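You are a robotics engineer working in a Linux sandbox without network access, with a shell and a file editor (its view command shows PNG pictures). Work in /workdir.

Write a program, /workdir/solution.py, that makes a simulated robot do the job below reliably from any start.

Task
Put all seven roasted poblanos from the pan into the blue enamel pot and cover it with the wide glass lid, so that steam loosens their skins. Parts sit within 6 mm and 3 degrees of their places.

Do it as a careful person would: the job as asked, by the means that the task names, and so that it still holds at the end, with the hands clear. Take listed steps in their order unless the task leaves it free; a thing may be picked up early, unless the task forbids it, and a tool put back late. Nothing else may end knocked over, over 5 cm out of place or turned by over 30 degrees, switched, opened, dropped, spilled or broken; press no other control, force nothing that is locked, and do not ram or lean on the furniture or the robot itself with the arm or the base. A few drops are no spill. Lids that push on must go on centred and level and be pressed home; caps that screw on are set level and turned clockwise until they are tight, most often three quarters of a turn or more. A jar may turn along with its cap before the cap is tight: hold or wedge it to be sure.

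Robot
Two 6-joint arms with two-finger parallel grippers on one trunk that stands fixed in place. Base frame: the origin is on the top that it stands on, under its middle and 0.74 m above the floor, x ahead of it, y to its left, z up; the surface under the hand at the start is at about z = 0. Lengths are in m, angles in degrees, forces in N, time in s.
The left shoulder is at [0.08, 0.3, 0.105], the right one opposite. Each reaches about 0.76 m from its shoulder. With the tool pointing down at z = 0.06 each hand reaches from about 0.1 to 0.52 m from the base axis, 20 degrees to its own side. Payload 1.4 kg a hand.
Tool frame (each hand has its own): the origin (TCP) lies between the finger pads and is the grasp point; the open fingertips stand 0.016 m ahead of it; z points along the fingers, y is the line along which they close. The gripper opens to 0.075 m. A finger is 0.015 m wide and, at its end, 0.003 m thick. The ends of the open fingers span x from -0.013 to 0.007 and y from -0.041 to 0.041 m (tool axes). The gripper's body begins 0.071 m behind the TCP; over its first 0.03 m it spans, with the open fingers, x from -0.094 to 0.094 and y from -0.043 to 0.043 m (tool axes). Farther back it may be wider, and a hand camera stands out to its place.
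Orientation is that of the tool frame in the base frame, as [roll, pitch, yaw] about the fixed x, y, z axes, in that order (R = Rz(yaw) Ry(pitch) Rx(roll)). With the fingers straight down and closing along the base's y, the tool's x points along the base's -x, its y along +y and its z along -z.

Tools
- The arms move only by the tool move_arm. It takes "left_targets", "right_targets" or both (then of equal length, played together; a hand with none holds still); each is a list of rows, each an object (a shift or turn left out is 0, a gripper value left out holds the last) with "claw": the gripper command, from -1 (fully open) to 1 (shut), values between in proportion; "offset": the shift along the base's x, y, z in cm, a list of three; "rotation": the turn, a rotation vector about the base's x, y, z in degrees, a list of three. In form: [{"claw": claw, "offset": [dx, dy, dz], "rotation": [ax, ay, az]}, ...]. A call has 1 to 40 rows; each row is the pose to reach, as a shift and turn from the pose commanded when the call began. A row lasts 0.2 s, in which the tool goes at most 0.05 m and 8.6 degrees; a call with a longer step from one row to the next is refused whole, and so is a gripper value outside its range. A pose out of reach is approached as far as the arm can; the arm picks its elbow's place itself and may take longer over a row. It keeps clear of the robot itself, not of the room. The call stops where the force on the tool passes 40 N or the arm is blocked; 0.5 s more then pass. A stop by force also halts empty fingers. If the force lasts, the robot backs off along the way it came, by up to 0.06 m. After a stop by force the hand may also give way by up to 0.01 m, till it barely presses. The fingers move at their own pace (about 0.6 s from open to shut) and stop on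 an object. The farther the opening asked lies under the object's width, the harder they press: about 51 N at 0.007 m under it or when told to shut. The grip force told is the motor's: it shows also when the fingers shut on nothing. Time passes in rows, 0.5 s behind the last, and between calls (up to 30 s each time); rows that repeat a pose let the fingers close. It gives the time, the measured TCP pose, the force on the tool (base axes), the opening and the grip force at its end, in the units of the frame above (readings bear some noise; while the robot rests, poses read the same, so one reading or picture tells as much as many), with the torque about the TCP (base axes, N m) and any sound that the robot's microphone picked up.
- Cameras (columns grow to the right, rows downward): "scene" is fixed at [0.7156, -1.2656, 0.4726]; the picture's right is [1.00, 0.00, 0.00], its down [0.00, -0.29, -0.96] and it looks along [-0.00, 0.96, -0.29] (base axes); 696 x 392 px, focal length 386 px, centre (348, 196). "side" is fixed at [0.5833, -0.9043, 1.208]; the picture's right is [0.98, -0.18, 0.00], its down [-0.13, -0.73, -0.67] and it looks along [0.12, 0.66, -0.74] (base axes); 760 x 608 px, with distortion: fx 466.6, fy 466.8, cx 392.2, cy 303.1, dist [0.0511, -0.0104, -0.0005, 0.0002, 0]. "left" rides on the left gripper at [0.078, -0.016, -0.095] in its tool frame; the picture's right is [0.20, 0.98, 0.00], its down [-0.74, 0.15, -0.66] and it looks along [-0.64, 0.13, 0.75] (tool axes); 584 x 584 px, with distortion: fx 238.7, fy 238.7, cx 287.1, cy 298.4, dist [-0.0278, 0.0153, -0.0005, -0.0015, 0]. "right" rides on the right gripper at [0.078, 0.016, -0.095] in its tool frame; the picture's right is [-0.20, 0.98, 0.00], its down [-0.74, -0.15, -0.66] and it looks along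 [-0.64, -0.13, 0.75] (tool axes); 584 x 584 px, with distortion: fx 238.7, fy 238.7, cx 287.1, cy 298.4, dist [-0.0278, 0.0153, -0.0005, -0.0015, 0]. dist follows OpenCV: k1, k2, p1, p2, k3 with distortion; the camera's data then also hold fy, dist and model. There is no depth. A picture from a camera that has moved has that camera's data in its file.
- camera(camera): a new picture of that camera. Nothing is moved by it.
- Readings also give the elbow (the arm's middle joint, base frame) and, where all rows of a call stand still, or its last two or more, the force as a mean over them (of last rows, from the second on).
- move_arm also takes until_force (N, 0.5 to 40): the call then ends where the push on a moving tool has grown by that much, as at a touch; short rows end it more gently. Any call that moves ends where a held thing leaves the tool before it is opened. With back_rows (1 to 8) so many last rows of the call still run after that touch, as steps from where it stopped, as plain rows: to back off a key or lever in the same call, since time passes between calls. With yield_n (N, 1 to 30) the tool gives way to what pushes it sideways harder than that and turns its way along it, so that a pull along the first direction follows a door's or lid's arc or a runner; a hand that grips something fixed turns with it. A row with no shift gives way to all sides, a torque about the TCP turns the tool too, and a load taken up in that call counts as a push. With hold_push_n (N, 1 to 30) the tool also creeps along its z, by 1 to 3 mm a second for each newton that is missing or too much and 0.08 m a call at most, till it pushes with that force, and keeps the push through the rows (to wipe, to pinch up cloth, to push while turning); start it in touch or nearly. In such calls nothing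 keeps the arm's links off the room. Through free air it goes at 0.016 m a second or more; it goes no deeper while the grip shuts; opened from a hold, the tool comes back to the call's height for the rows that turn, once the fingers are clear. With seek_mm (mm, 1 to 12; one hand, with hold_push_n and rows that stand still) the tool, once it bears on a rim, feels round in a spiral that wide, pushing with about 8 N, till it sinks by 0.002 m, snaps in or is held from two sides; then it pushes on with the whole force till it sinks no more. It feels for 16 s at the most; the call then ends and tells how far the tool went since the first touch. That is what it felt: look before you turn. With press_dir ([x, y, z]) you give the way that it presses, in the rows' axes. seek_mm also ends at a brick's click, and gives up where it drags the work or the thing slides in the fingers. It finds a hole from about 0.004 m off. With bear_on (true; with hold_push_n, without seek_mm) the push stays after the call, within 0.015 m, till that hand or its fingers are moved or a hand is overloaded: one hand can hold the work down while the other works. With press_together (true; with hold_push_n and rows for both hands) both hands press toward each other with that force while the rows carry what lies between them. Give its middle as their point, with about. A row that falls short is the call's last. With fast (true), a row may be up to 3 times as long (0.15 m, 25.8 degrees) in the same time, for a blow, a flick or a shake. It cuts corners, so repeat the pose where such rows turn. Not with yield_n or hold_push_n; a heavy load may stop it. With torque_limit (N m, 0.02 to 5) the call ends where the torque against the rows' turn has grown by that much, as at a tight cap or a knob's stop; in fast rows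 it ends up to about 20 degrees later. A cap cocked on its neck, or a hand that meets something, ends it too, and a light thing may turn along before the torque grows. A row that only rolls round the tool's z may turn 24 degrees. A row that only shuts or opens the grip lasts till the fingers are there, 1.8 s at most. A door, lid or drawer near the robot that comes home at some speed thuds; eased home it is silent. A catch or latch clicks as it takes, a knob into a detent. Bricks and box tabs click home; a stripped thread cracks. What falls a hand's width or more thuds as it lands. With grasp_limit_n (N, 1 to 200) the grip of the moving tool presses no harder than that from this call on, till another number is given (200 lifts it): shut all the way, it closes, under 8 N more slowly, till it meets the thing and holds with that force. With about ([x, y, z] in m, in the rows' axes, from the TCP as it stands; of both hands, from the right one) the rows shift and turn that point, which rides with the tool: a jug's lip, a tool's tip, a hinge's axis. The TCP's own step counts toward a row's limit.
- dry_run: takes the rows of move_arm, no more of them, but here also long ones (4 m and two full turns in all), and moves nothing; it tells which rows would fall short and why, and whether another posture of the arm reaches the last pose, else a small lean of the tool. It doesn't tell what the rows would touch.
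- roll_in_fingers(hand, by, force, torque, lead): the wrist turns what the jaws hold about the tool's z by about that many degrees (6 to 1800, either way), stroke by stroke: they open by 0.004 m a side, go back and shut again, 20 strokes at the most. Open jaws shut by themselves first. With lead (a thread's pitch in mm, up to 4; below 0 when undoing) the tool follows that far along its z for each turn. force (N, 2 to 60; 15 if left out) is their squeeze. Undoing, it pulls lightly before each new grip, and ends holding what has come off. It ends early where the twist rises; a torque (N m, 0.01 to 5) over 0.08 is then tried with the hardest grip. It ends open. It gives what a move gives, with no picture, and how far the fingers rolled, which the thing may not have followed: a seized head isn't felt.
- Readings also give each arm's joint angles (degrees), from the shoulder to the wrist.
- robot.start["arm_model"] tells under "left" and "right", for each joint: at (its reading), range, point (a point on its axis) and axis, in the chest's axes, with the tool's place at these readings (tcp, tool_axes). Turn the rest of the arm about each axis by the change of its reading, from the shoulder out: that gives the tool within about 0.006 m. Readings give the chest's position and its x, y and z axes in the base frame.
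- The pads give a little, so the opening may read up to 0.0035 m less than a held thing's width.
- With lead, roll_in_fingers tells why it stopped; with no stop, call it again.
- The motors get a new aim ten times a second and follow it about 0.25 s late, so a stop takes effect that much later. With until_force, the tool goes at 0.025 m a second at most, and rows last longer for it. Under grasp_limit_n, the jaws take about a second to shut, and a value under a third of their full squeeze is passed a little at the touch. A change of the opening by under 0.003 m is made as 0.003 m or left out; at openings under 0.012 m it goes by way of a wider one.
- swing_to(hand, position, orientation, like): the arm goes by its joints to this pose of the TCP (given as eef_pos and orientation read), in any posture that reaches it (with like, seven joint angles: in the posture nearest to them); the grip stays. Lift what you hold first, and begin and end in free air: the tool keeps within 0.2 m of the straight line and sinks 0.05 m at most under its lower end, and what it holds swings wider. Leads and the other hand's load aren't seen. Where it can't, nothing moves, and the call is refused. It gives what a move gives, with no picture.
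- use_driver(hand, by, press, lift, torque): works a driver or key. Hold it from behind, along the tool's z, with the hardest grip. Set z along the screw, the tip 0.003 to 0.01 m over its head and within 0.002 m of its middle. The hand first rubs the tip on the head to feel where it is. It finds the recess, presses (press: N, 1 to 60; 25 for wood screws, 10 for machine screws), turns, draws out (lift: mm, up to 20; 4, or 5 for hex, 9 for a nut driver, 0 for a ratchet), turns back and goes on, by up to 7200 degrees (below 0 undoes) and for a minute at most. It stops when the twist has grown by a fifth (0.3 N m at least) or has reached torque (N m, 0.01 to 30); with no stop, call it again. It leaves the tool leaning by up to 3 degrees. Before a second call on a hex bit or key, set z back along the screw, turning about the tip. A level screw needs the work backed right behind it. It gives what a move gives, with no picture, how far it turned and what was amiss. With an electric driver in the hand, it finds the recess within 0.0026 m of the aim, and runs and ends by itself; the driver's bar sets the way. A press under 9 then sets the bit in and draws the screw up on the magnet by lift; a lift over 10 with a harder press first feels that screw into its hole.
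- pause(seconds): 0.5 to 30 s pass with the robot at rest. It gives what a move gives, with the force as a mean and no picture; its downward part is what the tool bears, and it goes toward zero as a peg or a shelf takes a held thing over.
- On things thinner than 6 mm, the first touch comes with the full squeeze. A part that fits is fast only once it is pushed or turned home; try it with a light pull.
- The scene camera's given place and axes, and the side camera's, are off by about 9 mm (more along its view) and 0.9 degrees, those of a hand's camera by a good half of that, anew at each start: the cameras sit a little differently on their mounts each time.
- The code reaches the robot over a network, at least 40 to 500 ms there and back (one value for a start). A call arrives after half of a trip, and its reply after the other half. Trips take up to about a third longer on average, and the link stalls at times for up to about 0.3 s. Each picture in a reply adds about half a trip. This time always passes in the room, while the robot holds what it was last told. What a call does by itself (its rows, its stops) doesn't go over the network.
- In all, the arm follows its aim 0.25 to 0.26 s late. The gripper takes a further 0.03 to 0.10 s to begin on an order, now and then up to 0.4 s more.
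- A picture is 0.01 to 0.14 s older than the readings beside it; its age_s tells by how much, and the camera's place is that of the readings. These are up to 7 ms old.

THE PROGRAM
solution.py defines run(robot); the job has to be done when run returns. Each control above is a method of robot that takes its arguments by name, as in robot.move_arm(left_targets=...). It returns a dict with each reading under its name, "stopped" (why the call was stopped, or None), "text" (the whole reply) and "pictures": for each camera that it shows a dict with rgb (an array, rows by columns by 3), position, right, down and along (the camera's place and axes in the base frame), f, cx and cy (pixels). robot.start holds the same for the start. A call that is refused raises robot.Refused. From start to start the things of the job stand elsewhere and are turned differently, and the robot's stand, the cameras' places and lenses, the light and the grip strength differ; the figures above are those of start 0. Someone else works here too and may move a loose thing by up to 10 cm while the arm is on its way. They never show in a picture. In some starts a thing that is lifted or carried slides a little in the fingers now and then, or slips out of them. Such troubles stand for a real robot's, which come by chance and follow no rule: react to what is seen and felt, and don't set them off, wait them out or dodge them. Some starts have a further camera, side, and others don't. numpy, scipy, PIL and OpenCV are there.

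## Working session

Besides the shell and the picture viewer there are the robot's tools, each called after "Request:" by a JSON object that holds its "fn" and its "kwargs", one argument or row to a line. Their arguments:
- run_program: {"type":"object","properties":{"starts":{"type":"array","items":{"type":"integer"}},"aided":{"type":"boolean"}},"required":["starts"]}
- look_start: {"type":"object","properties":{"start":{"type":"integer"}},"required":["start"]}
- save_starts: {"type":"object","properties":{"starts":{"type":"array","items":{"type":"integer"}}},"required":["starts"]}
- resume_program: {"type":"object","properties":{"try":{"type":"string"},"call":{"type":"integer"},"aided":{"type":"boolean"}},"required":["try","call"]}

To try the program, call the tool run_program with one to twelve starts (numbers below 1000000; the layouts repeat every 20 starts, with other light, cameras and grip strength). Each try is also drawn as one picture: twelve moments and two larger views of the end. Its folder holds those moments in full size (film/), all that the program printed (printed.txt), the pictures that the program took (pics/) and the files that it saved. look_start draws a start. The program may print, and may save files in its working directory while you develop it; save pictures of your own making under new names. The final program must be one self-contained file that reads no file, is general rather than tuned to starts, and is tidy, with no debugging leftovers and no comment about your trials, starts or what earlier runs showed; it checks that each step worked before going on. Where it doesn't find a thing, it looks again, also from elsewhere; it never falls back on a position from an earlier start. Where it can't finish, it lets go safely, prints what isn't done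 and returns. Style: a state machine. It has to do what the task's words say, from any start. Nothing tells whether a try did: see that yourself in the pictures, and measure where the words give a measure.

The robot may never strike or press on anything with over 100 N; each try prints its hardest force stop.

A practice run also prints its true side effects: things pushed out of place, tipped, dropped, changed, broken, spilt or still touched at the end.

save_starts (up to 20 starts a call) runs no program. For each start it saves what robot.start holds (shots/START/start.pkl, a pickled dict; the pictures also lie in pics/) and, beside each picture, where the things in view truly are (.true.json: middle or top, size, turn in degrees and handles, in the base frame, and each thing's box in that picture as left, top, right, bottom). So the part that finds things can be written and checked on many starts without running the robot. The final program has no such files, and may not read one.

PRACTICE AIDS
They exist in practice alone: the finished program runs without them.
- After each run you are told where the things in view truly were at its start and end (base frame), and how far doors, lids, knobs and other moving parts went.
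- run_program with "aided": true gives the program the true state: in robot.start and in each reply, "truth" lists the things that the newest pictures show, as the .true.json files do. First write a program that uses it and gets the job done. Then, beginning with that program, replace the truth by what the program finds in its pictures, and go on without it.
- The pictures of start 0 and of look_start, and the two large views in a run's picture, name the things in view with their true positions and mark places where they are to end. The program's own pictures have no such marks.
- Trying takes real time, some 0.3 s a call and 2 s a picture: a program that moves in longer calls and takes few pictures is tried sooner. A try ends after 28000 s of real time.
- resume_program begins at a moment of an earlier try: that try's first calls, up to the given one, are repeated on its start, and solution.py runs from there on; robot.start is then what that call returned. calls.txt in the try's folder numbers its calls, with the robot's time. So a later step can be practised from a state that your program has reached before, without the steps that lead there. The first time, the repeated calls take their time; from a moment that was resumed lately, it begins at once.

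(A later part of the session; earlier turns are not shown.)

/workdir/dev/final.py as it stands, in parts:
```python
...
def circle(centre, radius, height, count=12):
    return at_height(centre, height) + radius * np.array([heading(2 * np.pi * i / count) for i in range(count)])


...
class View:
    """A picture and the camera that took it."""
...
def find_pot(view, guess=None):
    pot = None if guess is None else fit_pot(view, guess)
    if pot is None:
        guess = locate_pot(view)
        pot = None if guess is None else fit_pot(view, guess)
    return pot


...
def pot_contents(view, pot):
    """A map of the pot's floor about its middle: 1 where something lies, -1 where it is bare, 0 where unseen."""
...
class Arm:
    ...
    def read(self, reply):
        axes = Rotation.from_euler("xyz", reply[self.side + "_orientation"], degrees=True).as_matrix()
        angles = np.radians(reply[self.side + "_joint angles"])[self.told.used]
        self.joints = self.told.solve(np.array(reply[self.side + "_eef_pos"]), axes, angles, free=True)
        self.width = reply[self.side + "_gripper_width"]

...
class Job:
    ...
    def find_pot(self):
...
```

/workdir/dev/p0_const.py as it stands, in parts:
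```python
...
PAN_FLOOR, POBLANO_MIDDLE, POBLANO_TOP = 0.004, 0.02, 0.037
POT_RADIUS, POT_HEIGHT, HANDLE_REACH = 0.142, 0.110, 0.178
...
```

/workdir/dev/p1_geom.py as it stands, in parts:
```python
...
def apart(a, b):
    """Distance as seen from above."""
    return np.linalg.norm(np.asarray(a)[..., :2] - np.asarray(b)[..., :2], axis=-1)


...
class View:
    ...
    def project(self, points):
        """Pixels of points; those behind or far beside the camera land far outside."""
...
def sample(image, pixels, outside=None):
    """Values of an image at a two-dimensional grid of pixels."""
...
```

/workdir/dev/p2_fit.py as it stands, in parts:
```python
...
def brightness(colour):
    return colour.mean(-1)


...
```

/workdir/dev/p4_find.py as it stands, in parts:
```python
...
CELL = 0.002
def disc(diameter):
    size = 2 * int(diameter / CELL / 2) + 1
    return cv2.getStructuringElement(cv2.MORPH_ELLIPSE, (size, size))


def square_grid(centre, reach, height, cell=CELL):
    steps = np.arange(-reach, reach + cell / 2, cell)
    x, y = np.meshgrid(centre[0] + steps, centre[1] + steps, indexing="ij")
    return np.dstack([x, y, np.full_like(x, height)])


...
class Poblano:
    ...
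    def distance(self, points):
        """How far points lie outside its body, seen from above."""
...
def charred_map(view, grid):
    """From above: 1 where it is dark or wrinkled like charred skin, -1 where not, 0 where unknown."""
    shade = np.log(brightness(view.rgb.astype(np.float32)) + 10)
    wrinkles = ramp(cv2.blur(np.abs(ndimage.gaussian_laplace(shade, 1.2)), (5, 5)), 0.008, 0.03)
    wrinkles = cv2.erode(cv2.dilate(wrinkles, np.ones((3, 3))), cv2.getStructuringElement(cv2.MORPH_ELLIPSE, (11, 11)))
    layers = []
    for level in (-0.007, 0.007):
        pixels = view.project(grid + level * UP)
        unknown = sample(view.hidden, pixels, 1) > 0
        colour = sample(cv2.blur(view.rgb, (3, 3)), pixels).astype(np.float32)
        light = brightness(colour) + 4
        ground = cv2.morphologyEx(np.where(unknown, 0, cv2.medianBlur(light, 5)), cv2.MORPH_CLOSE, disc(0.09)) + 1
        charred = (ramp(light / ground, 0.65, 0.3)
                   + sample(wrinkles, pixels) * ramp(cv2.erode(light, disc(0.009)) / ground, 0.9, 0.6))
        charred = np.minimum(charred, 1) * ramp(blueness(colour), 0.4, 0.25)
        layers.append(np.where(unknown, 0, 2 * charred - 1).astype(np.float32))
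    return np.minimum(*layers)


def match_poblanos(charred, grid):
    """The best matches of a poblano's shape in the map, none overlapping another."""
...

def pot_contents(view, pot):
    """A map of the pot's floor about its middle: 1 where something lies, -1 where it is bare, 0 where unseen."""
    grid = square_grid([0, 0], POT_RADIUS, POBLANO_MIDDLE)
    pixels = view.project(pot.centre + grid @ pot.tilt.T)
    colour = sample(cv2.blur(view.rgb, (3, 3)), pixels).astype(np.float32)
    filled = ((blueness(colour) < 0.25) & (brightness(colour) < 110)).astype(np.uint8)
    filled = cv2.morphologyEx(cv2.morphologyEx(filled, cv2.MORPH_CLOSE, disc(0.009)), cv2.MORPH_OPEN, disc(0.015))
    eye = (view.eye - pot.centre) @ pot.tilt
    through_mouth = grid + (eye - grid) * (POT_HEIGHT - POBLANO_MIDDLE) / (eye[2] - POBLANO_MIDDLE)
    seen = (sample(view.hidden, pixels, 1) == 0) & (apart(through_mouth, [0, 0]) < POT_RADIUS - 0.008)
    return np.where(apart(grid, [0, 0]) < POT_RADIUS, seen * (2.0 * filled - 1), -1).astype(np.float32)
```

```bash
        """Where the lid should be by the left arm's readings."""
        normal = self.left.axes @ self.lid_in_hand[1][:, 2]
        return Round([*(self.left.tcp + self.left.axes @ self.lid_in_hand[0] - KNOB_HEIGHT * normal),
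                      *tilt_of(normal)])

    def lid_joints(self, foot):
        """Joints that hold the lid level with its foot at a place."""
        arm = self.left
        axes = turn(-np.r_[self.held_lid().values[3:], 0]) @ arm.axes
        axes = turn((arm.chain.bearing(foot) - facing(axes)) * UP) @ axes
        return arm.reach(foot + KNOB_HEIGHT * UP - axes @ self.lid_in_hand[0], axes)

    def carry_lid(self):
        arm = self.left
        height = POT_HEIGHT + 0.04
        lifted = arm.move(*arm.ascent(arm.tcp[2] + 0.04), pace=0.012)
        if not (lifted and arm.settle(self.lid_joints(at_height(self.lid.centre, height)), 0.008, pace=0.02)):
            return "lid_lost"
        if not self.watch_pot():
            return self.give_up("the pot was not found")
        if not arm.move(self.lid_joints(at_height(self.pot.centre, height)), pace=0.02) or not self.holds_lid():
            return "lid_lost"
        self.frames_apart = np.zeros(5)
        return "seat_lid"

    def lid_over_pot(self, guess, knob=False):
        """The lid as the right camera sees it, relative to the pot; or None."""
        view = self.right.look()
        pot, lid = refit_pot_wall(view, self.pot_seen), fit_lid(view, guess, knob)
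        if pot is None or lid is None:
            return None
        self.pot_seen, self.lid_seen = pot, lid
        return Round([*((lid.centre - pot.centre) @ pot.tilt), *tilt_of(lid.tilt[:, 2] @ pot.tilt)])

    def seat_lid(self):
        arm = self.left
        for _ in range(14):
            held = self.held_lid()
            lid = self.lid_over_pot(held.values + self.frames_apart)
            if lid is None or not self.holds_lid():
                return "lid_lost"
            self.frames_apart = self.lid_seen.values - held.values
            if is_seated(lid):
                return "let_go_of_lid"
            off, edge = apart(lid.centre, [0, 0]), lid.centre[2] - LID_RADIUS * lid.slant
            if off < 0.002 and lid.slant < 0.03 or edge < POT_HEIGHT + 0.001 and off < 0.007:
                height = SEAT_HEIGHT - 0.01
            else:
                height = POT_HEIGHT + (0.012 if off < 0.03 and lid.slant < 0.1 else 0.03)
            level = turn(-np.r_[lid.values[3:], 0])
            goal = held.centre + level @ (arm.tcp - held.centre) + height * UP - lid.centre
            if not arm.move(arm.reach(goal, level @ arm.axes), pace=0.008, touching=height < POT_HEIGHT):
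                return "lid_lost"
        return self.give_up("the lid does not go home")

    def let_go_of_lid(self):
        arm = self.left
        arm.sag = np.zeros(6)
        arm.relax()
        arm.set_fingers(OPEN_WIDTH)
        arm.move(arm.reach(arm.tcp - 0.06 * arm.axes[:, 2], arm.axes), pace=0.02)
        lid = self.lid_over_pot(self.lid_seen.values, knob=True)
        if lid is None or not is_seated(lid):
            return "lid_lost"
        self.covered = True
        return "clear_hands"

    def lid_lost(self):
        return self.give_up("the lid slipped")

    def clear_hands(self):
        self.left.move(self.lid_viewpoint(self.LID_AREAS[0]))
        return None

    def give_up(self, reason):
        print(f"Not done: {reason}.")
        return None


def tilt_of(normal):
    axis = np.cross(UP, normal)
    return (unit(axis) * np.arctan2(np.linalg.norm(axis), normal[2]))[:2]


def is_seated(lid):
    return apart(lid.centre, [0, 0]) < 0.0052 and lid.centre[2] < SEAT_HEIGHT + 0.0035 and lid.slant < 0.026


def run(robot):
    Job(robot).run()
E
cat > dev/wrap.py <<'E'


# ======== development logging ========
import pickle, traceback, time
np.set_printoptions(precision=4, suppress=True, linewidth=200)
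_LOG = open('dev.log', 'w'); _N = [0]; _ST = ['']; _CALL = [0]; _TRUTH = [None]
def _l(*a): print(*a, file=_LOG, flush=True)
_look = Arm.look
def _look2(self, laden=False):
    v = _look(self, laden); _N[0] += 1
    d = dict(rgb=cv2.imencode('.png', v.rgb)[1], eye=v.eye, axes=v.axes, matrix=v.matrix, dist=v.dist, hidden=cv2.imencode('.png', v.hidden)[1], tcp=self.tcp, tool=self.axes, width=self.width, side=self.side, truth=_TRUTH[0], mount=self.mount, pot=None if _JOB.pot is None else _JOB.pot.centre)
    pickle.dump(d, open('v%03d_%s.pkl' % (_N[0], _ST[0]), 'wb')); _l('   look', _N[0], self.side)
    return v
Arm.look = _look2
_move = Arm.move
def _move2(self, *goals, **kw):
    ok = _move(self, *goals, **kw); g = self.chain.pose(goals[-1])
    _l('   move', self.side[0], 'ok' if ok else 'STOP', 'goal', g[0].round(3), 'err', ((self.tcp - g[0]) * 1000).round(1), 'lean %.0f roll %.0f' % (np.degrees(np.arccos(-g[1][2, 2])), np.degrees(goals[-1][5])), 'w', self.width, 'F', _F.get(self.side), 'call', _CALL[0])
    return ok
Arm.move = _move2
def _spy(name, show):
    f = globals()[name]
    def g(*a, **k):
        r = f(*a, **k); _l('     ', name, None if r is None else show(r)); return r
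    globals()[name] = g
_rs = lambda r: (r.values.round(4), round(float(r.support), 2))
for _n in ('find_pot', 'fit_lid', 'refit_pot_wall'): _spy(_n, _rs)
_spy('handle_direction', lambda a: round(np.degrees(a)))
_spy('find_poblanos', lambda F: ' '.join('(%.3f %.3f %.0f m%.2f s%.1f)' % (*p.centre[:2], np.degrees(p.angle), p.match, p.seen) for p in F))
_lop = Job.lid_over_pot
def _lop2(self, *a, **k):
    r = _lop(self, *a, **k); _l('      REL', None if r is None else ((r.centre * 1000).round(1), np.degrees(r.values[3:]).round(1)), [(t['centre'], t['tilt']) for t in _TRUTH[0] or [] if 'lid' in t['name'] or 'pot' in t['name']]); return r
Job.lid_over_pot = _lop2
_F = {}
class _Robot:
    def __init__(s, r): s.r = r; s.start = r.start; s.Refused = r.Refused
    def __getattr__(s, n):
        def f(**k):
            _CALL[0] += 1; rep = getattr(s.r, n)(**k)
            if rep.get('truth') is not None and n == 'camera': _TRUTH[0] = rep['truth']
            for h in ('left', 'right'):
                if h + '_ft_force' in rep: _F[h] = rep[h + '_ft_force']
            if rep.get('stopped'): _l('   STOPPED', rep['stopped'], 'call', _CALL[0]); print('stop:', _ST[0], rep['stopped'][:70])
            for line in rep.get('text', '').split('\n'):
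                if 'sound' in line or 'heard' in line: _l('   SOUND', line)
            if 'clock' in rep: _F['t'] = rep['clock']
            return rep
        return f
def _state(name):
    f = getattr(Job, name)
    def g(self):
        _ST[0] = name; _l('STATE', name, 't', _F.get('t'), 'call', _CALL[0], 'skewR', np.degrees(self.right.chain.skew).round(1), round(self.right.chain.rise, 4), 'w', self.right.width)
        return f(self)
    setattr(Job, name, g)
for _n in ('raise_hands find_pot survey approach grasp carry release inspect_pot recover find_lid take_lid carry_lid seat_lid let_go_of_lid lid_lost clear_hands check_cover set_lid_down').split():
    if hasattr(Job, _n): _state(_n)
def run(robot):
    global _JOB
    _JOB = Job(_Robot(robot))
    try: _JOB.run()
    except Exception: traceback.print_exc(file=_LOG); print(traceback.format_exc()[-600:])
    print({k: v for k, v in _JOB.visits.items() if k in ('survey', 'approach', 'recover', 'find_pot', 'find_lid', 'take_lid', 'lid_lost')}, 'in', _JOB.delivered, 'covered', _JOB.covered, 't', _F.get('t'))
    _LOG.flush()
E
cat > dev/build.sh <<'E'
#!/bin/bash
cd /workdir/dev; cat p0_const.py p1_geom.py p2_fit.py p3_shapes.py p4_find.py p5_arm.py p6_job.py > final.py
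if [ "$1" = final ]; then cp final.py ../solution.py; else cat final.py wrap.py > ../solution.py; fi
python -m py_compile ../solution.py && python -m pyflakes final.py 2>/dev/null; true
E
chmod +x dev/build.sh; dev/build.sh; wc solution.py
```

```text
 1301  6808 61212 solution.py
```

Request:
{"fn": "run_program", "kwargs": {
  "starts": [3],
  "aided": true
}}

```text
start 3: the program ran to its end; ended at 321 s after 164 calls; force stops 0; side effects: none; picture: runs/006_start3/film.png
truly, at the start (base frame, m): blue enamel pot middle [0.286, 0.088, 0.055], turned 180.0 degrees; roasted poblano middle [0.452, -0.197, 0.021], turned -156.0 degrees; roasted poblano middle [0.376, -0.182, 0.021], turned 13.0 degrees; roasted poblano middle [0.296, -0.197, 0.021], turned -159.0 degrees; roasted poblano middle [0.216, -0.197, 0.021], turned -169.0 degrees; roasted poblano middle [0.42, -0.323, 0.021], turned 28.0 degrees; roasted poblano middle [0.333, -0.339, 0.021], turned -170.0 degrees; roasted poblano middle [0.251, -0.323, 0.021], turned 23.0 degrees; wide glass lid middle [0.331, 0.428, 0.03], turned 86.0 degrees; roasting pan middle [0.335, -0.261, 0.007], turned 90.0 degrees; mill spindle middle [0.205, -0.498, 0.098], turned 90.0 degrees; spindle block middle [0.205, -0.52, 0.019], turned 90.0 degrees; crank washer middle [0.205, -0.548, 0.039], turned 90.0 degrees; clay dish middle [0.06, -0.505, 0.019], turned 90.0 degrees; nylon bush middle [0.145, -0.602, 0.012], turned 90.0 degrees
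truly, at the end (base frame, m): blue enamel pot middle [0.286, 0.088, 0.055], turned 180.0 degrees; roasted poblano middle [0.278, -0.022, 0.025], turned 71.0 degrees; roasted poblano middle [0.367, 0.107, 0.021], turned 66.0 degrees; roasted poblano middle [0.26, 0.152, 0.021], turned -98.0 degrees; roasted poblano middle [0.313, 0.046, 0.021], turned -163.0 degrees; roasted poblano middle [0.242, 0.089, 0.021], turned 91.0 degrees; roasted poblano middle [0.322, 0.175, 0.021], turned -108.0 degrees; roasted poblano middle [0.215, 0.027, 0.021], turned -95.0 degrees; wide glass lid middle [0.285, 0.088, 0.132], turned 18.0 degrees; roasting pan middle [0.335, -0.261, 0.007], turned 90.0 degrees; mill spindle middle [0.205, -0.498, 0.098], turned 90.0 degrees
{'find_pot': 1, 'survey': 2, 'approach': 8, 'find_lid': 1, 'take_lid': 1} in 7 covered True t 320.6
```

```bash
cd /workdir; wc -l dev/p?_*.py; head -75 runs/006_start3/dev.log | cut -c1-210; echo ...; sed -n '/STATE find_lid/,$p' runs/006_start3/dev.log | sed 's/array//g' | cut -c1-190
```

```text
   20 dev/p0_const.py
  181 dev/p1_geom.py
  131 dev/p2_fit.py
   86 dev/p3_shapes.py
  207 dev/p4_find.py
  186 dev/p5_arm.py
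  427 dev/p6_job.py
 1238 total
STATE raise_hands t None call 0 skewR [0. 0. 0.] 0.0 w 0.0749
   move l ok goal [0.398 0.295 0.23 ] err [-1.  -0.2 -2. ] lean 20 roll 1 w 0.0749 F [-0.7, 0.0, -3.0] call 1
   move r ok goal [ 0.399 -0.294  0.23 ] err [-0.5  0.4 -1.9] lean 19 roll 1 w 0.0749 F [-0.9, -0.1, -2.6] call 2
   move l ok goal [0.223 0.352 0.256] err [-2.7  0.5  2.3] lean 29 roll -10 w 0.0749 F [0.7, -1.1, 3.9] call 3
   look 1 left
   move r ok goal [ 0.233 -0.073  0.3  ] err [ 0.9 -1.9 -1.1] lean 31 roll -4 w 0.0749 F [2.2, 2.3, 2.6] call 5
   look 2 right
STATE find_pot t 10.3 call 6 skewR [0. 0. 0.] 0.0 w 0.0749
   move r ok goal [ 0.235 -0.071  0.3  ] err [-0.2  2.7  1.7] lean 31 roll -4 w 0.0749 F [-1.2, -3.4, -4.0] call 7
   look 3 right
      find_pot (array([ 0.2954,  0.0994,  0.0142,  0.027 , -0.0181]), 0.89)
      handle_direction -2
STATE survey t 12.1 call 8 skewR [ 1.9  0.  -0.1] -0.0061 w 0.0749
   move r ok goal [ 0.275 -0.347  0.314] err [-1.8  1.8  0.8] lean 35 roll 101 w 0.0749 F [3.3, 0.9, 3.5] call 9
   look 4 right
      find_poblanos (0.326 -0.348 260 m0.94 s1.0) (0.292 -0.210 270 m0.93 s1.0) (0.408 -0.334 95 m0.91 s1.0) (0.370 -0.194 80 m0.91 s1.0) (0.216 -0.208 260 m0.90 s1.0) (0.246 -0.328 95 m0.87 s1.0) (0.442 -0.218
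STATE approach t 19.1 call 10 skewR [ 1.9  0.  -0.1] -0.0061 w 0.0749
   move r ok goal [ 0.326 -0.348  0.105] err [ 0.3 -0.7 -1.1] lean 0 roll 81 w 0.0749 F [-0.2, -0.7, 1.3] call 11
   look 5 right
      find_poblanos (0.332 -0.344 260 m0.92 s1.0) (0.412 -0.326 95 m0.86 s1.0) (0.254 -0.326 95 m0.83 s1.0) (0.208 -0.218 350 m0.42 s0.5)
   move r ok goal [ 0.332 -0.344  0.067] err [0.1 0.2 0.8] lean 0 roll 82 w 0.0749 F [-0.4, 0.1, 2.4] call 13
   look 6 right
      find_poblanos (0.334 -0.342 265 m0.86 s1.0) (0.412 -0.322 95 m0.81 s1.0) (0.256 -0.324 105 m0.75 s0.8)
STATE grasp t 24.6 call 14 skewR [ 1.9  0.  -0.1] -0.0061 w 0.0749
   move r ok goal [ 0.334 -0.342  0.03 ] err [-0.3 -0.2  0. ] lean 0 roll 77 w 0.0749 F [0.4, -0.9, 2.3] call 15
   move r ok goal [ 0.334 -0.342  0.014] err [-0.1  0.1 -0.1] lean 0 roll 77 w 0.0749 F [-0.2, 0.2, 1.3] call 16
   move r ok goal [ 0.334 -0.342  0.008] err [0.4 0.3 5.5] lean 0 roll 77 w 0.0749 F [1.1, -2.6, 7.4] call 17
STATE carry t 35.9 call 20 skewR [ 1.9  0.  -0.1] -0.0061 w 0.049
   move r ok goal [0.267 0.053 0.185] err [-0.2  1.3  1.6] lean 10 roll 85 w 0.049 F [-2.6, -5.6, -4.5] call 21
   look 7 right
      find_pot (array([ 0.2881,  0.0939,  0.0031, -0.0063,  0.0013]), 0.8)
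      handle_direction None
STATE release t 41.8 call 22 skewR [ 1.7 -0.1 -0.3] -0.0077 w 0.049
   move r ok goal [0.318 0.177 0.1  ] err [-0.1 -2.1  1.3] lean 18 roll 77 w 0.049 F [-4.6, -7.4, -3.5] call 23
   move r ok goal [0.318 0.177 0.185] err [  2.2   0.6 -13.6] lean 30 roll 77 w 0.065 F [5.8, 7.1, 4.6] call 25
STATE inspect_pot t 50.0 call 25 skewR [ 1.7 -0.1 -0.3] -0.0077 w 0.065
   move r ok goal [0.266 0.056 0.185] err [-0.3  2.4  0. ] lean 13 roll 73 w 0.0749 F [2.6, 5.3, 3.3] call 26
   look 8 right
      find_pot (array([ 0.29  ,  0.0925,  0.0016,  0.0004, -0.0024]), 0.84)
      handle_direction None
STATE approach t 52.1 call 27 skewR [ 1.7 -0.2 -0.3] -0.0082 w 0.0749
   move r ok goal [ 0.292 -0.21   0.105] err [-0.8  2.4 -0.6] lean 0 roll 102 w 0.0749 F [-0.1, -0.1, 0.7] call 28
   look 9 right
      find_poblanos (0.298 -0.196 275 m0.94 s1.0) (0.374 -0.176 85 m0.86 s1.0) (0.222 -0.200 255 m0.84 s1.0) (0.252 -0.298 275 m0.82 s1.0) (0.444 -0.198 285 m0.65 s0.8) (0.410 -0.294 295 m0.62 s0.8)
   move r ok goal [ 0.298 -0.196  0.067] err [ 0.3 -1.9  0.8] lean 0 roll 99 w 0.0749 F [0.2, -0.9, 2.1] call 30
   look 10 right
      find_poblanos (0.298 -0.192 275 m0.94 s1.0) (0.220 -0.196 250 m0.80 s1.0) (0.372 -0.170 85 m0.78 s1.0) (0.442 -0.194 285 m0.75 s0.9) (0.254 -0.300 265 m0.63 s0.9)
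STATE grasp t 58.0 call 31 skewR [ 1.7 -0.2 -0.3] -0.0082 w 0.0749
   move r ok goal [ 0.298 -0.192  0.03 ] err [-1.3 -0.7  0. ] lean 0 roll 100 w 0.0749 F [0.4, -1.1, 1.4] call 32
   move r ok goal [ 0.298 -0.192  0.014] err [-0.5 -0.  -0.4] lean 0 roll 100 w 0.0749 F [0.0, 0.1, 1.7] call 33
   move r ok goal [ 0.298 -0.192  0.008] err [0.7 0.6 4. ] lean 0 roll 100 w 0.0749 F [0.3, -1.1, 6.4] call 34
STATE carry t 69.8 call 37 skewR [ 1.7 -0.2 -0.3] -0.0082 w 0.0477
   move r ok goal [0.267 0.054 0.185] err [-1.4 -0.1 -0.1] lean 10 roll 86 w 0.0477 F [-3.4, -6.2, -4.5] call 38
   look 11 right
      find_pot (array([ 0.2875,  0.0946,  0.0007, -0.0037,  0.0009]), 0.78)
      handle_direction None
STATE release t 74.7 call 39 skewR [ 1.7 -0.2 -0.3] -0.0084 w 0.0477
   move r ok goal [0.249 0.159 0.06 ] err [ 1.6 -1.1  0.9] lean 3 roll 83 w 0.0477 F [-3.6, -8.2, -2.5] call 40
   move r ok goal [0.249 0.159 0.185] err [ 2.5 -0.1 -0.6] lean 20 roll 83 w 0.0637 F [3.3, 7.8, 4.6] call 42
STATE inspect_pot t 83.1 call 42 skewR [ 1.7 -0.2 -0.3] -0.0084 w 0.0637
   move r ok goal [0.265 0.056 0.185] err [-0.2 -0.4  1.1] lean 13 roll 74 w 0.0746 F [2.1, 4.1, 1.8] call 43
   look 12 right
      find_pot (array([ 0.2897,  0.0925,  0.0008,  0.0011, -0.0006]), 0.85)
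      handle_direction None
STATE approach t 84.9 call 44 skewR [ 1.7 -0.2 -0.3] -0.0086 w 0.0746
   move r ok goal [ 0.408 -0.334  0.105] err [1.8 0.2 1. ] lean 0 roll 73 w 0.0746 F [0.0, -0.3, 1.7] call 45
   look 13 right
      find_poblanos (0.418 -0.320 100 m0.86 s1.0) (0.258 -0.318 100 m0.59 s0.8)
   move r ok goal [ 0.418 -0.32   0.067] err [ 0.8 -0.5  1.1] lean 0 roll 71 w 0.0746 F [0.3, -0.7, 1.9] call 47
   look 14 right
      find_poblanos (0.418 -0.314 100 m0.82 s1.0) (0.262 -0.316 100 m0.48 s0.7)
STATE grasp t 91.3 call 48 skewR [ 1.7 -0.2 -0.3] -0.0086 w 0.0746
   move r ok goal [ 0.418 -0.314  0.03 ] err [ 0.4 -1.   1. ] lean 0 roll 71 w 0.0746 F [-0.6, -0.9, 2.7] call 49
   move r ok goal [ 0.418 -0.314  0.014] err [0.4 0.6 1.4] lean 0 roll 71 w 0.0746 F [-0.1, -0.6, 1.7] call 50
   move r ok goal [ 0.418 -0.314  0.008] err [0.1 0.3 2.5] lean 0 roll 71 w 0.0746 F [2.2, -0.2, 4.6] call 51
...
STATE find_lid t 273.4 call 135 skewR [ 2.3 -1.2 -0.9] -0.0086 w 0.0749
   move r ok goal [ 0.255 -0.115  0.307] err [ 1.9  1.8 -2.1] lean 37 roll -42 w 0.0749 F [-1.8, -1.4, -5.2] call 136
   look 34 right
      find_pot (([ 0.2812,  0.0895, -0.003 , -0.0022,  0.0157]), 0.91)
   move l ok goal [0.23  0.357 0.256] err [ 1.3 -0.3 -2.6] lean 28 roll -11 w 0.0749 F [-1.5, -2.5, -3.5] call 138
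   look 35 left
      fit_lid None
      fit_lid None
      fit_lid (([ 0.3361,  0.4373,  0.0048,  0.0285, -0.0016]), 0.98)
STATE take_lid t 282.7 call 139 skewR [ 2.3 -1.2 -0.9] -0.0086 w 0.0749
   move l ok goal [0.309 0.418 0.15 ] err [-0.2  0.3 -0.5] lean 17 roll 0 w 0.0749 F [0.5, -0.1, 2.3] call 140
   look 36 left
      fit_lid (([ 0.3315,  0.4331, -0.0012,  0.0052, -0.0014]), 0.94)
   move l ok goal [0.321 0.428 0.091] err [-0.  -1.2  1.7] lean 17 roll -0 w 0.0749 F [0.3, -0.9, 2.7] call 142
   look 37 left
      fit_lid (([ 0.3312,  0.4328, -0.0013,  0.0037, -0.0034]), 0.9)
   move l ok goal [0.331 0.433 0.053] err [ 0.  -0.7  0.5] lean 17 roll -1 w 0.0749 F [1.1, -1.0, 1.8] call 144
   look 38 left
      fit_lid (([ 0.3309,  0.4332, -0.0012,  0.005 , -0.0048]), 0.83)
STATE carry_lid t 293.1 call 147 skewR [ 2.3 -1.2 -0.9] -0.0086 w 0.0749
   move l ok goal [0.331 0.433 0.092] err [ -7.8  -3.4 -15.7] lean 18 roll -1 w 0.0387 F [-0.4, -0.4, -9.6] call 148
   move l ok goal [0.331 0.433 0.204] err [-1.3  0.7 -4.7] lean 17 roll 0 w 0.0387 F [-4.4, -2.8, -10.1] call 149
   move r ok goal [ 0.253 -0.12   0.305] err [ 0.7 -1.   0.1] lean 38 roll -44 w 0.0749 F [0.7, 1.4, 3.1] call 150
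   look 39 right
      find_pot (([ 0.2838,  0.088 , -0.0032, -0.0012,  0.0142]), 0.91)
   move l ok goal [0.284 0.088 0.204] err [-0.2  1.6 -2.8] lean 17 roll 0 w 0.0387 F [-2.2, 3.2, -10.4] call 152
STATE seat_lid t 305.1 call 152 skewR [ 2.3 -1.2 -0.9] -0.0086 w 0.0749
   look 40 right
      refit_pot_wall (([ 0.2841,  0.0879, -0.0032, -0.0012,  0.0142]), 0.0)
      fit_lid (([0.2808, 0.0961, 0.1429, 0.0207, 0.0257]), 0.87)
      REL (([ -5.3,   8.1, 146.1]), ([1.3, 0.7])) [([0.286, 0.088, 0.055], 0), ([0.281, 0.095, 0.177], 2)]
   move l ok goal [0.288 0.082 0.177] err [-1.5  0.6 -3.8] lean 18 roll 0 w 0.0387 F [3.9, -3.5, -2.8] call 154
   look 41 right
      refit_pot_wall (([ 0.284 ,  0.0877, -0.0032, -0.0012,  0.0142]), 0.0)
      fit_lid (([0.2843, 0.0897, 0.1143, 0.0131, 0.029 ]), 0.8)
      REL (([ -1.3,   1.9, 117.5]), ([0.8, 0.8])) [([0.286, 0.088, 0.055], 0), ([0.285, 0.088, 0.149], 1)]
   move l ok goal [0.287 0.082 0.177] err [-1.1  0.8 -1.1] lean 18 roll 0 w 0.0387 F [0.6, -0.7, -8.9] call 156
   look 42 right
      refit_pot_wall (([ 0.284 ,  0.0878, -0.0032, -0.0012,  0.0142]), 0.0)
      fit_lid (([0.2843, 0.089 , 0.1173, 0.0017, 0.0205]), 0.82)
      REL (([ -1.4,   1.1, 120.5]), ([0.2, 0.4])) [([0.286, 0.088, 0.055], 0), ([0.285, 0.088, 0.152], 0)]
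   move l ok goal [0.287 0.082 0.148] err [-0.6  1.3  8.4] lean 18 roll 0 w 0.0387 F [3.9, -2.4, 1.3] call 158
   look 43 right
      refit_pot_wall (([ 0.284 ,  0.0878, -0.0032, -0.0012,  0.0142]), 0.0)
      fit_lid (([ 0.2846,  0.0885,  0.0977, -0.0045,  0.0125]), 0.84)
      REL (([ -0.8,   0.6, 100.9]), ([-0.2, -0.1])) [([0.286, 0.088, 0.055], 0), ([0.285, 0.088, 0.132], 0)]
STATE let_go_of_lid t 312.1 call 159 skewR [ 2.3 -1.2 -0.9] -0.0086 w 0.0749
   move l ok goal [0.273 0.097 0.213] err [ 1.  -0.7  0.3] lean 19 roll 1 w 0.0749 F [0.5, 0.6, -2.4] call 162
   look 44 right
      refit_pot_wall (([ 0.2838,  0.0878, -0.0032, -0.0012,  0.0142]), 0.0)
      fit_lid (([ 0.2846,  0.0886,  0.0974, -0.0044,  0.0135]), 0.95)
      REL (([ -0.7,   0.7, 100.6]), ([-0.2, -0. ])) [([0.286, 0.088, 0.055], 0), ([0.285, 0.088, 0.132], 0)]
STATE clear_hands t 317.3 call 163 skewR [ 2.3 -1.2 -0.9] -0.0086 w 0.0749
   move l ok goal [0.231 0.356 0.256] err [-3.2 -0.3  0.5] lean 28 roll -10 w 0.0749 F [1.3, -2.2, 3.7] call 164
```

View /workdir/runs/006_start3/film.png

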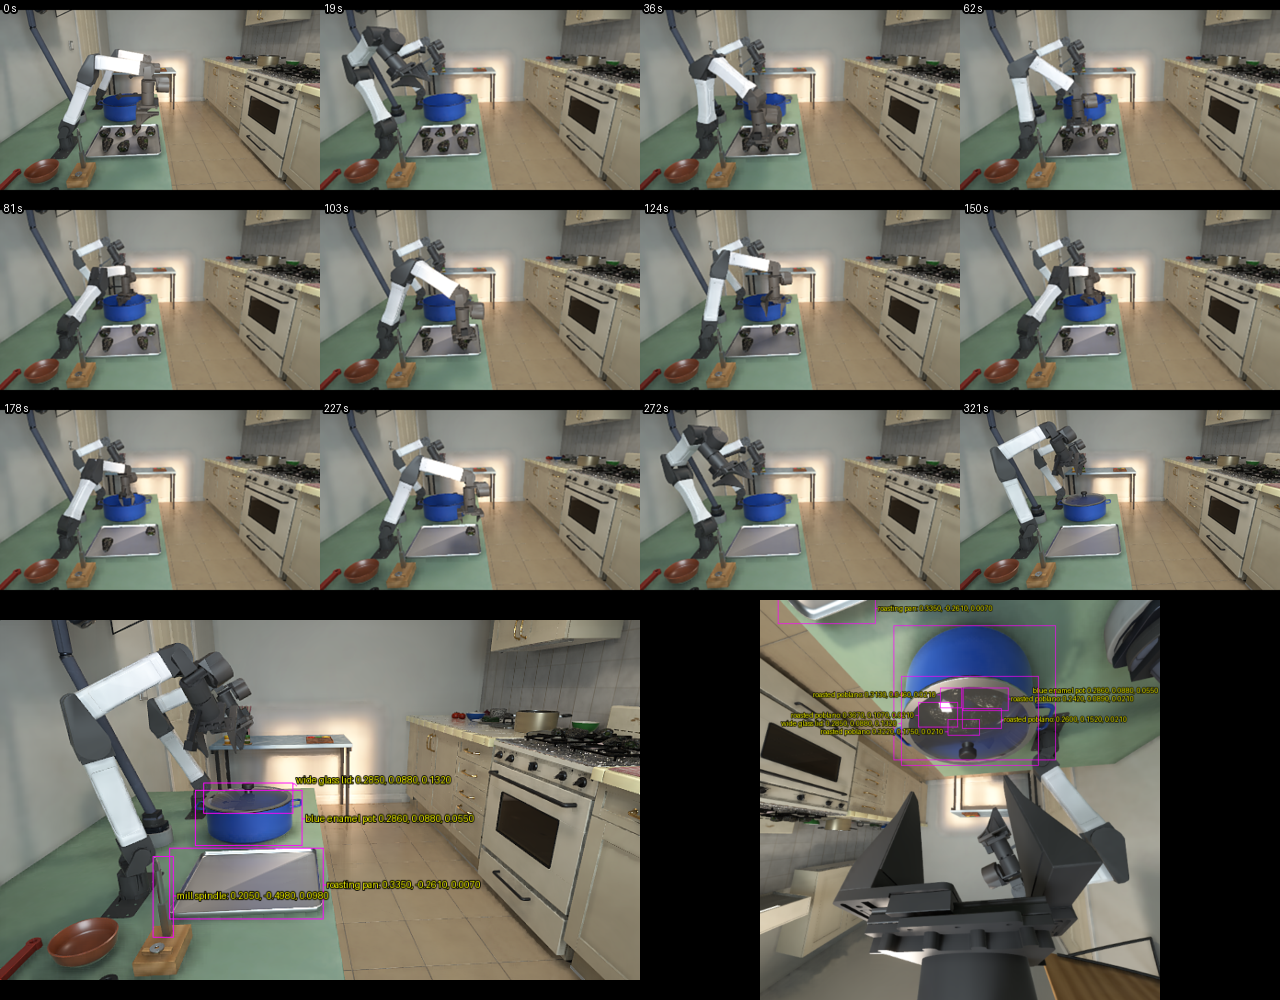

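```bash
cd /workdir; cat > dev/lib.py <<'E'
import pickle,time,glob,os,sys
exec(open('/workdir/dev/final.py').read())
np.set_printoptions(precision=4,suppress=True,linewidth=200)
def load(run,n):
    f=glob.glob(f'/workdir/runs/{run}*/v{n:03d}_*.pkl')[0] if isinstance(n,int) else n
    d=pickle.load(open(f,'rb')); v=View(cv2.imdecode(d['rgb'],1),d['eye'],d['axes'],d['matrix'],d['dist'],cv2.imdecode(d['hidden'],0)); v.d=d; v.name=f.split('/')[-2]+' '+f.split('/')[-1][1:-4]
    return v
def views(run,state=''): return [load(run,f) for f in sorted(glob.glob(f'/workdir/runs/{run}*/v*_{state}*.pkl'))]
def T(v,name): return [t for t in v.d['truth'] or [] if name in t['name']]
def pic(v,s=.8,rows=400,mask=True):
    im=v.rgb[:rows,:,::-1].copy()
    if mask: cv2.drawContours(im,cv2.findContours(v.hidden[:rows].copy(),cv2.RETR_LIST,cv2.CHAIN_APPROX_NONE)[0],-1,(255,0,255),1)
    im=cv2.resize(im,None,fx=s,fy=s,interpolation=cv2.INTER_AREA if s<1 else cv2.INTER_CUBIC); cv2.putText(im,v.name,(3,13),0,.45,(0,255,255),1); return im
def dots(im,px,s=.8,col=(0,0,255)):
    for u in px:
        if abs(u).max()<2000: cv2.circle(im,(int(((u[0]+.5)*s-.5)*16),int(((u[1]+.5)*s-.5)*16)),12,col,-1,cv2.LINE_AA,4)
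    return im
def sheet(ims,n,name='v'):
    ims=list(ims)
    while len(ims)%n: ims.append(ims[0]*0)
    cv2.imwrite(f'/workdir/dev/{name}.png',np.vstack([np.hstack(ims[i:i+n]) for i in range(0,len(ims),n)]))
E
cat > dev/sv.py <<'E'
exec(open('/workdir/dev/lib.py').read())
# sv.py run:n,n,n run:n ... 
ims=[]
for a in sys.argv[1:]:
    r,ns=a.split(':'); ims+=[pic(load(r,int(n))) for n in ns.split(',')]
sheet(ims,min(4,len(ims)))
E
python - <<'E'
exec(open('/workdir/dev/lib.py').read())
ims=[]
for v in views('006','inspect')[1::2]+views('006','inspect')[-1:]+views('006','carry.')[2::4]+[load('006',7),load('006',27),load('006',4),load('006',34)]:
    im=pic(v); p=find_pot(v)
    if p: m=cv2.resize((pot_contents(v,p)*127+128).astype(np.uint8),(100,100)); im[-100:,:100]=m[...,None]
    ims.append(im)
sheet(ims,4)
E
grep -A1 "STATE release" runs/006_start3/dev.log | grep move | cut -c1-90
```

```text
   move r ok goal [0.318 0.177 0.1  ] err [-0.1 -2.1  1.3] lean 18 roll 77 w 0.049 F [-4.6
   move r ok goal [0.249 0.159 0.06 ] err [ 1.6 -1.1  0.9] lean 3 roll 83 w 0.0477 F [-3.6
   move r ok goal [0.228 0.102 0.06 ] err [1.3 1.3 7.7] lean 0 roll 82 w 0.049 F [2.1, 2.6
   move r ok goal [0.363 0.111 0.06 ] err [-0.3 -1.9 -3.1] lean 8 roll -81 w 0.049 F [2.8,
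   move r ok goal [0.311 0.034 0.06 ] err [-0.6  2.1  8.6] lean 0 roll -43 w 0.0499 F [1.1
   move r ok goal [0.234 0.026 0.1  ] err [-0.2  1.6 -0.3] lean 0 roll 57 w 0.0483 F [0.5,
   move r ok goal [0.288 0.01  0.1  ] err [-1.7 -0.6 -2.4] lean 0 roll -99 w 0.0474 F [2.0
```

View /workdir/dev/v.png

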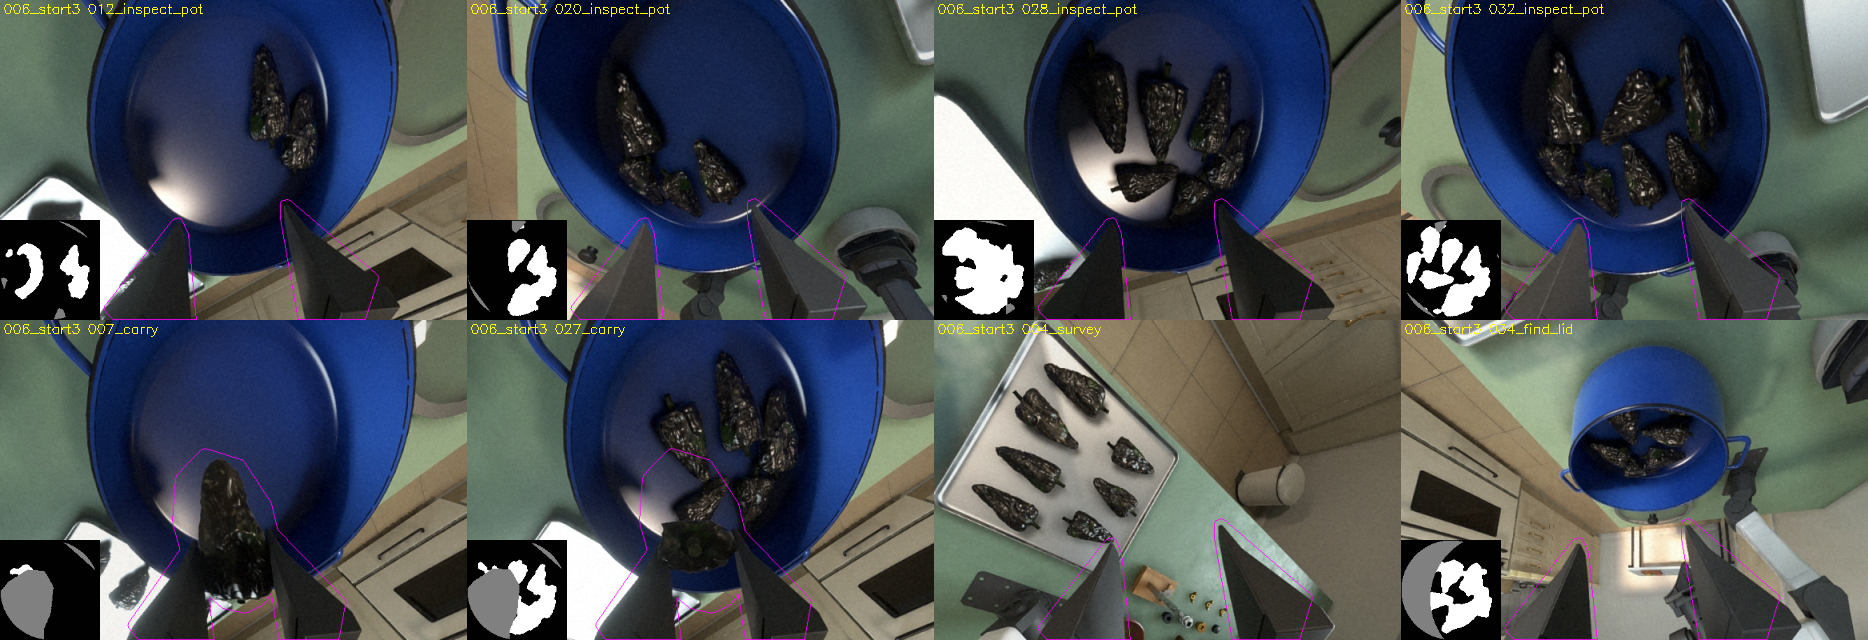

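```bash
cd /workdir; python - <<'E'
s=open('dev/p4_find.py').read()
s=s.replace("light = brightness(colour) + 4\n        ground","light = colour.max(-1) + 4\n        ground")
a=s.index('def pot_contents')
s=s[:a]+'''def pot_contents(view, pot):
    """A map of the pot's floor about its middle: 1 where something lies, -1 where it is bare, 0 where unseen."""
    grid = square_grid([0, 0], POT_RADIUS, POBLANO_MIDDLE)
    charred = charred_map(view, pot.centre + grid @ pot.tilt.T)
    eye = (view.eye - pot.centre) @ pot.tilt
    through_mouth = grid + (eye - grid) * (POT_HEIGHT - POBLANO_MIDDLE) / (eye[2] - POBLANO_MIDDLE)
    charred[apart(through_mouth, [0, 0]) > POT_RADIUS - 0.01] = 0
    charred[apart(grid, [0, 0]) > POT_RADIUS - 0.004] = -1
    return cv2.morphologyEx(charred, cv2.MORPH_OPEN, disc(0.011))
'''
open('dev/p4_find.py','w').write(s)
E
dev/build.sh; python - <<'E'
exec(open('/workdir/dev/lib.py').read())
for v in views('006','carry.'):
    t=max(T(v,'poblano'),key=lambda t:t['centre'][2]); print(v.name,((np.array(t['centre'])-v.d['tcp'])@v.d['tool']*1000).round(),t['tilt'],t['foot_top_z'],'tool x slope',np.degrees(np.arcsin(v.d['tool'][2,0])).round())
ims=[]
for v in views('006','inspect'):
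    p=find_pot(v); m=pot_contents(v,p); G=square_grid([0,0],POT_RADIUS,POBLANO_MIDDLE); F=match_poblanos(m,G)
    im=sample(v.rgb,v.project(p.centre+G@p.tilt.T))[...,::-1].copy()
    for q in F:
        cv2.drawContours(im,cv2.findContours((q.distance(G)<0).astype(np.uint8),cv2.RETR_LIST,cv2.CHAIN_APPROX_NONE)[0],-1,(0,255,255) if q.match>.6 else (0,0,255),1)
    print(len(F),np.round([q.match for q in F],2),((m>0).sum()*CELL**2/.0033).round(1))
    ims.append(cv2.resize(np.vstack([im,np.dstack([(m*127+128).astype(np.uint8)]*3)]),None,fx=1.8,fy=1.8))
sheet(ims,7)
E
```

```text
1 [0.85] 1.0
2 [0.77 0.71] 2.0
3 [0.85 0.77 0.73] 3.0
4 [0.86 0.74 0.7  0.6 ] 4.4
5 [0.82 0.77 0.75 0.68 0.4 ] 5.4
7 [0.75 0.74 0.74 0.72 0.68 0.52 0.49] 7.6
7 [0.88 0.87 0.86 0.73 0.67 0.51 0.46] 7.4
```

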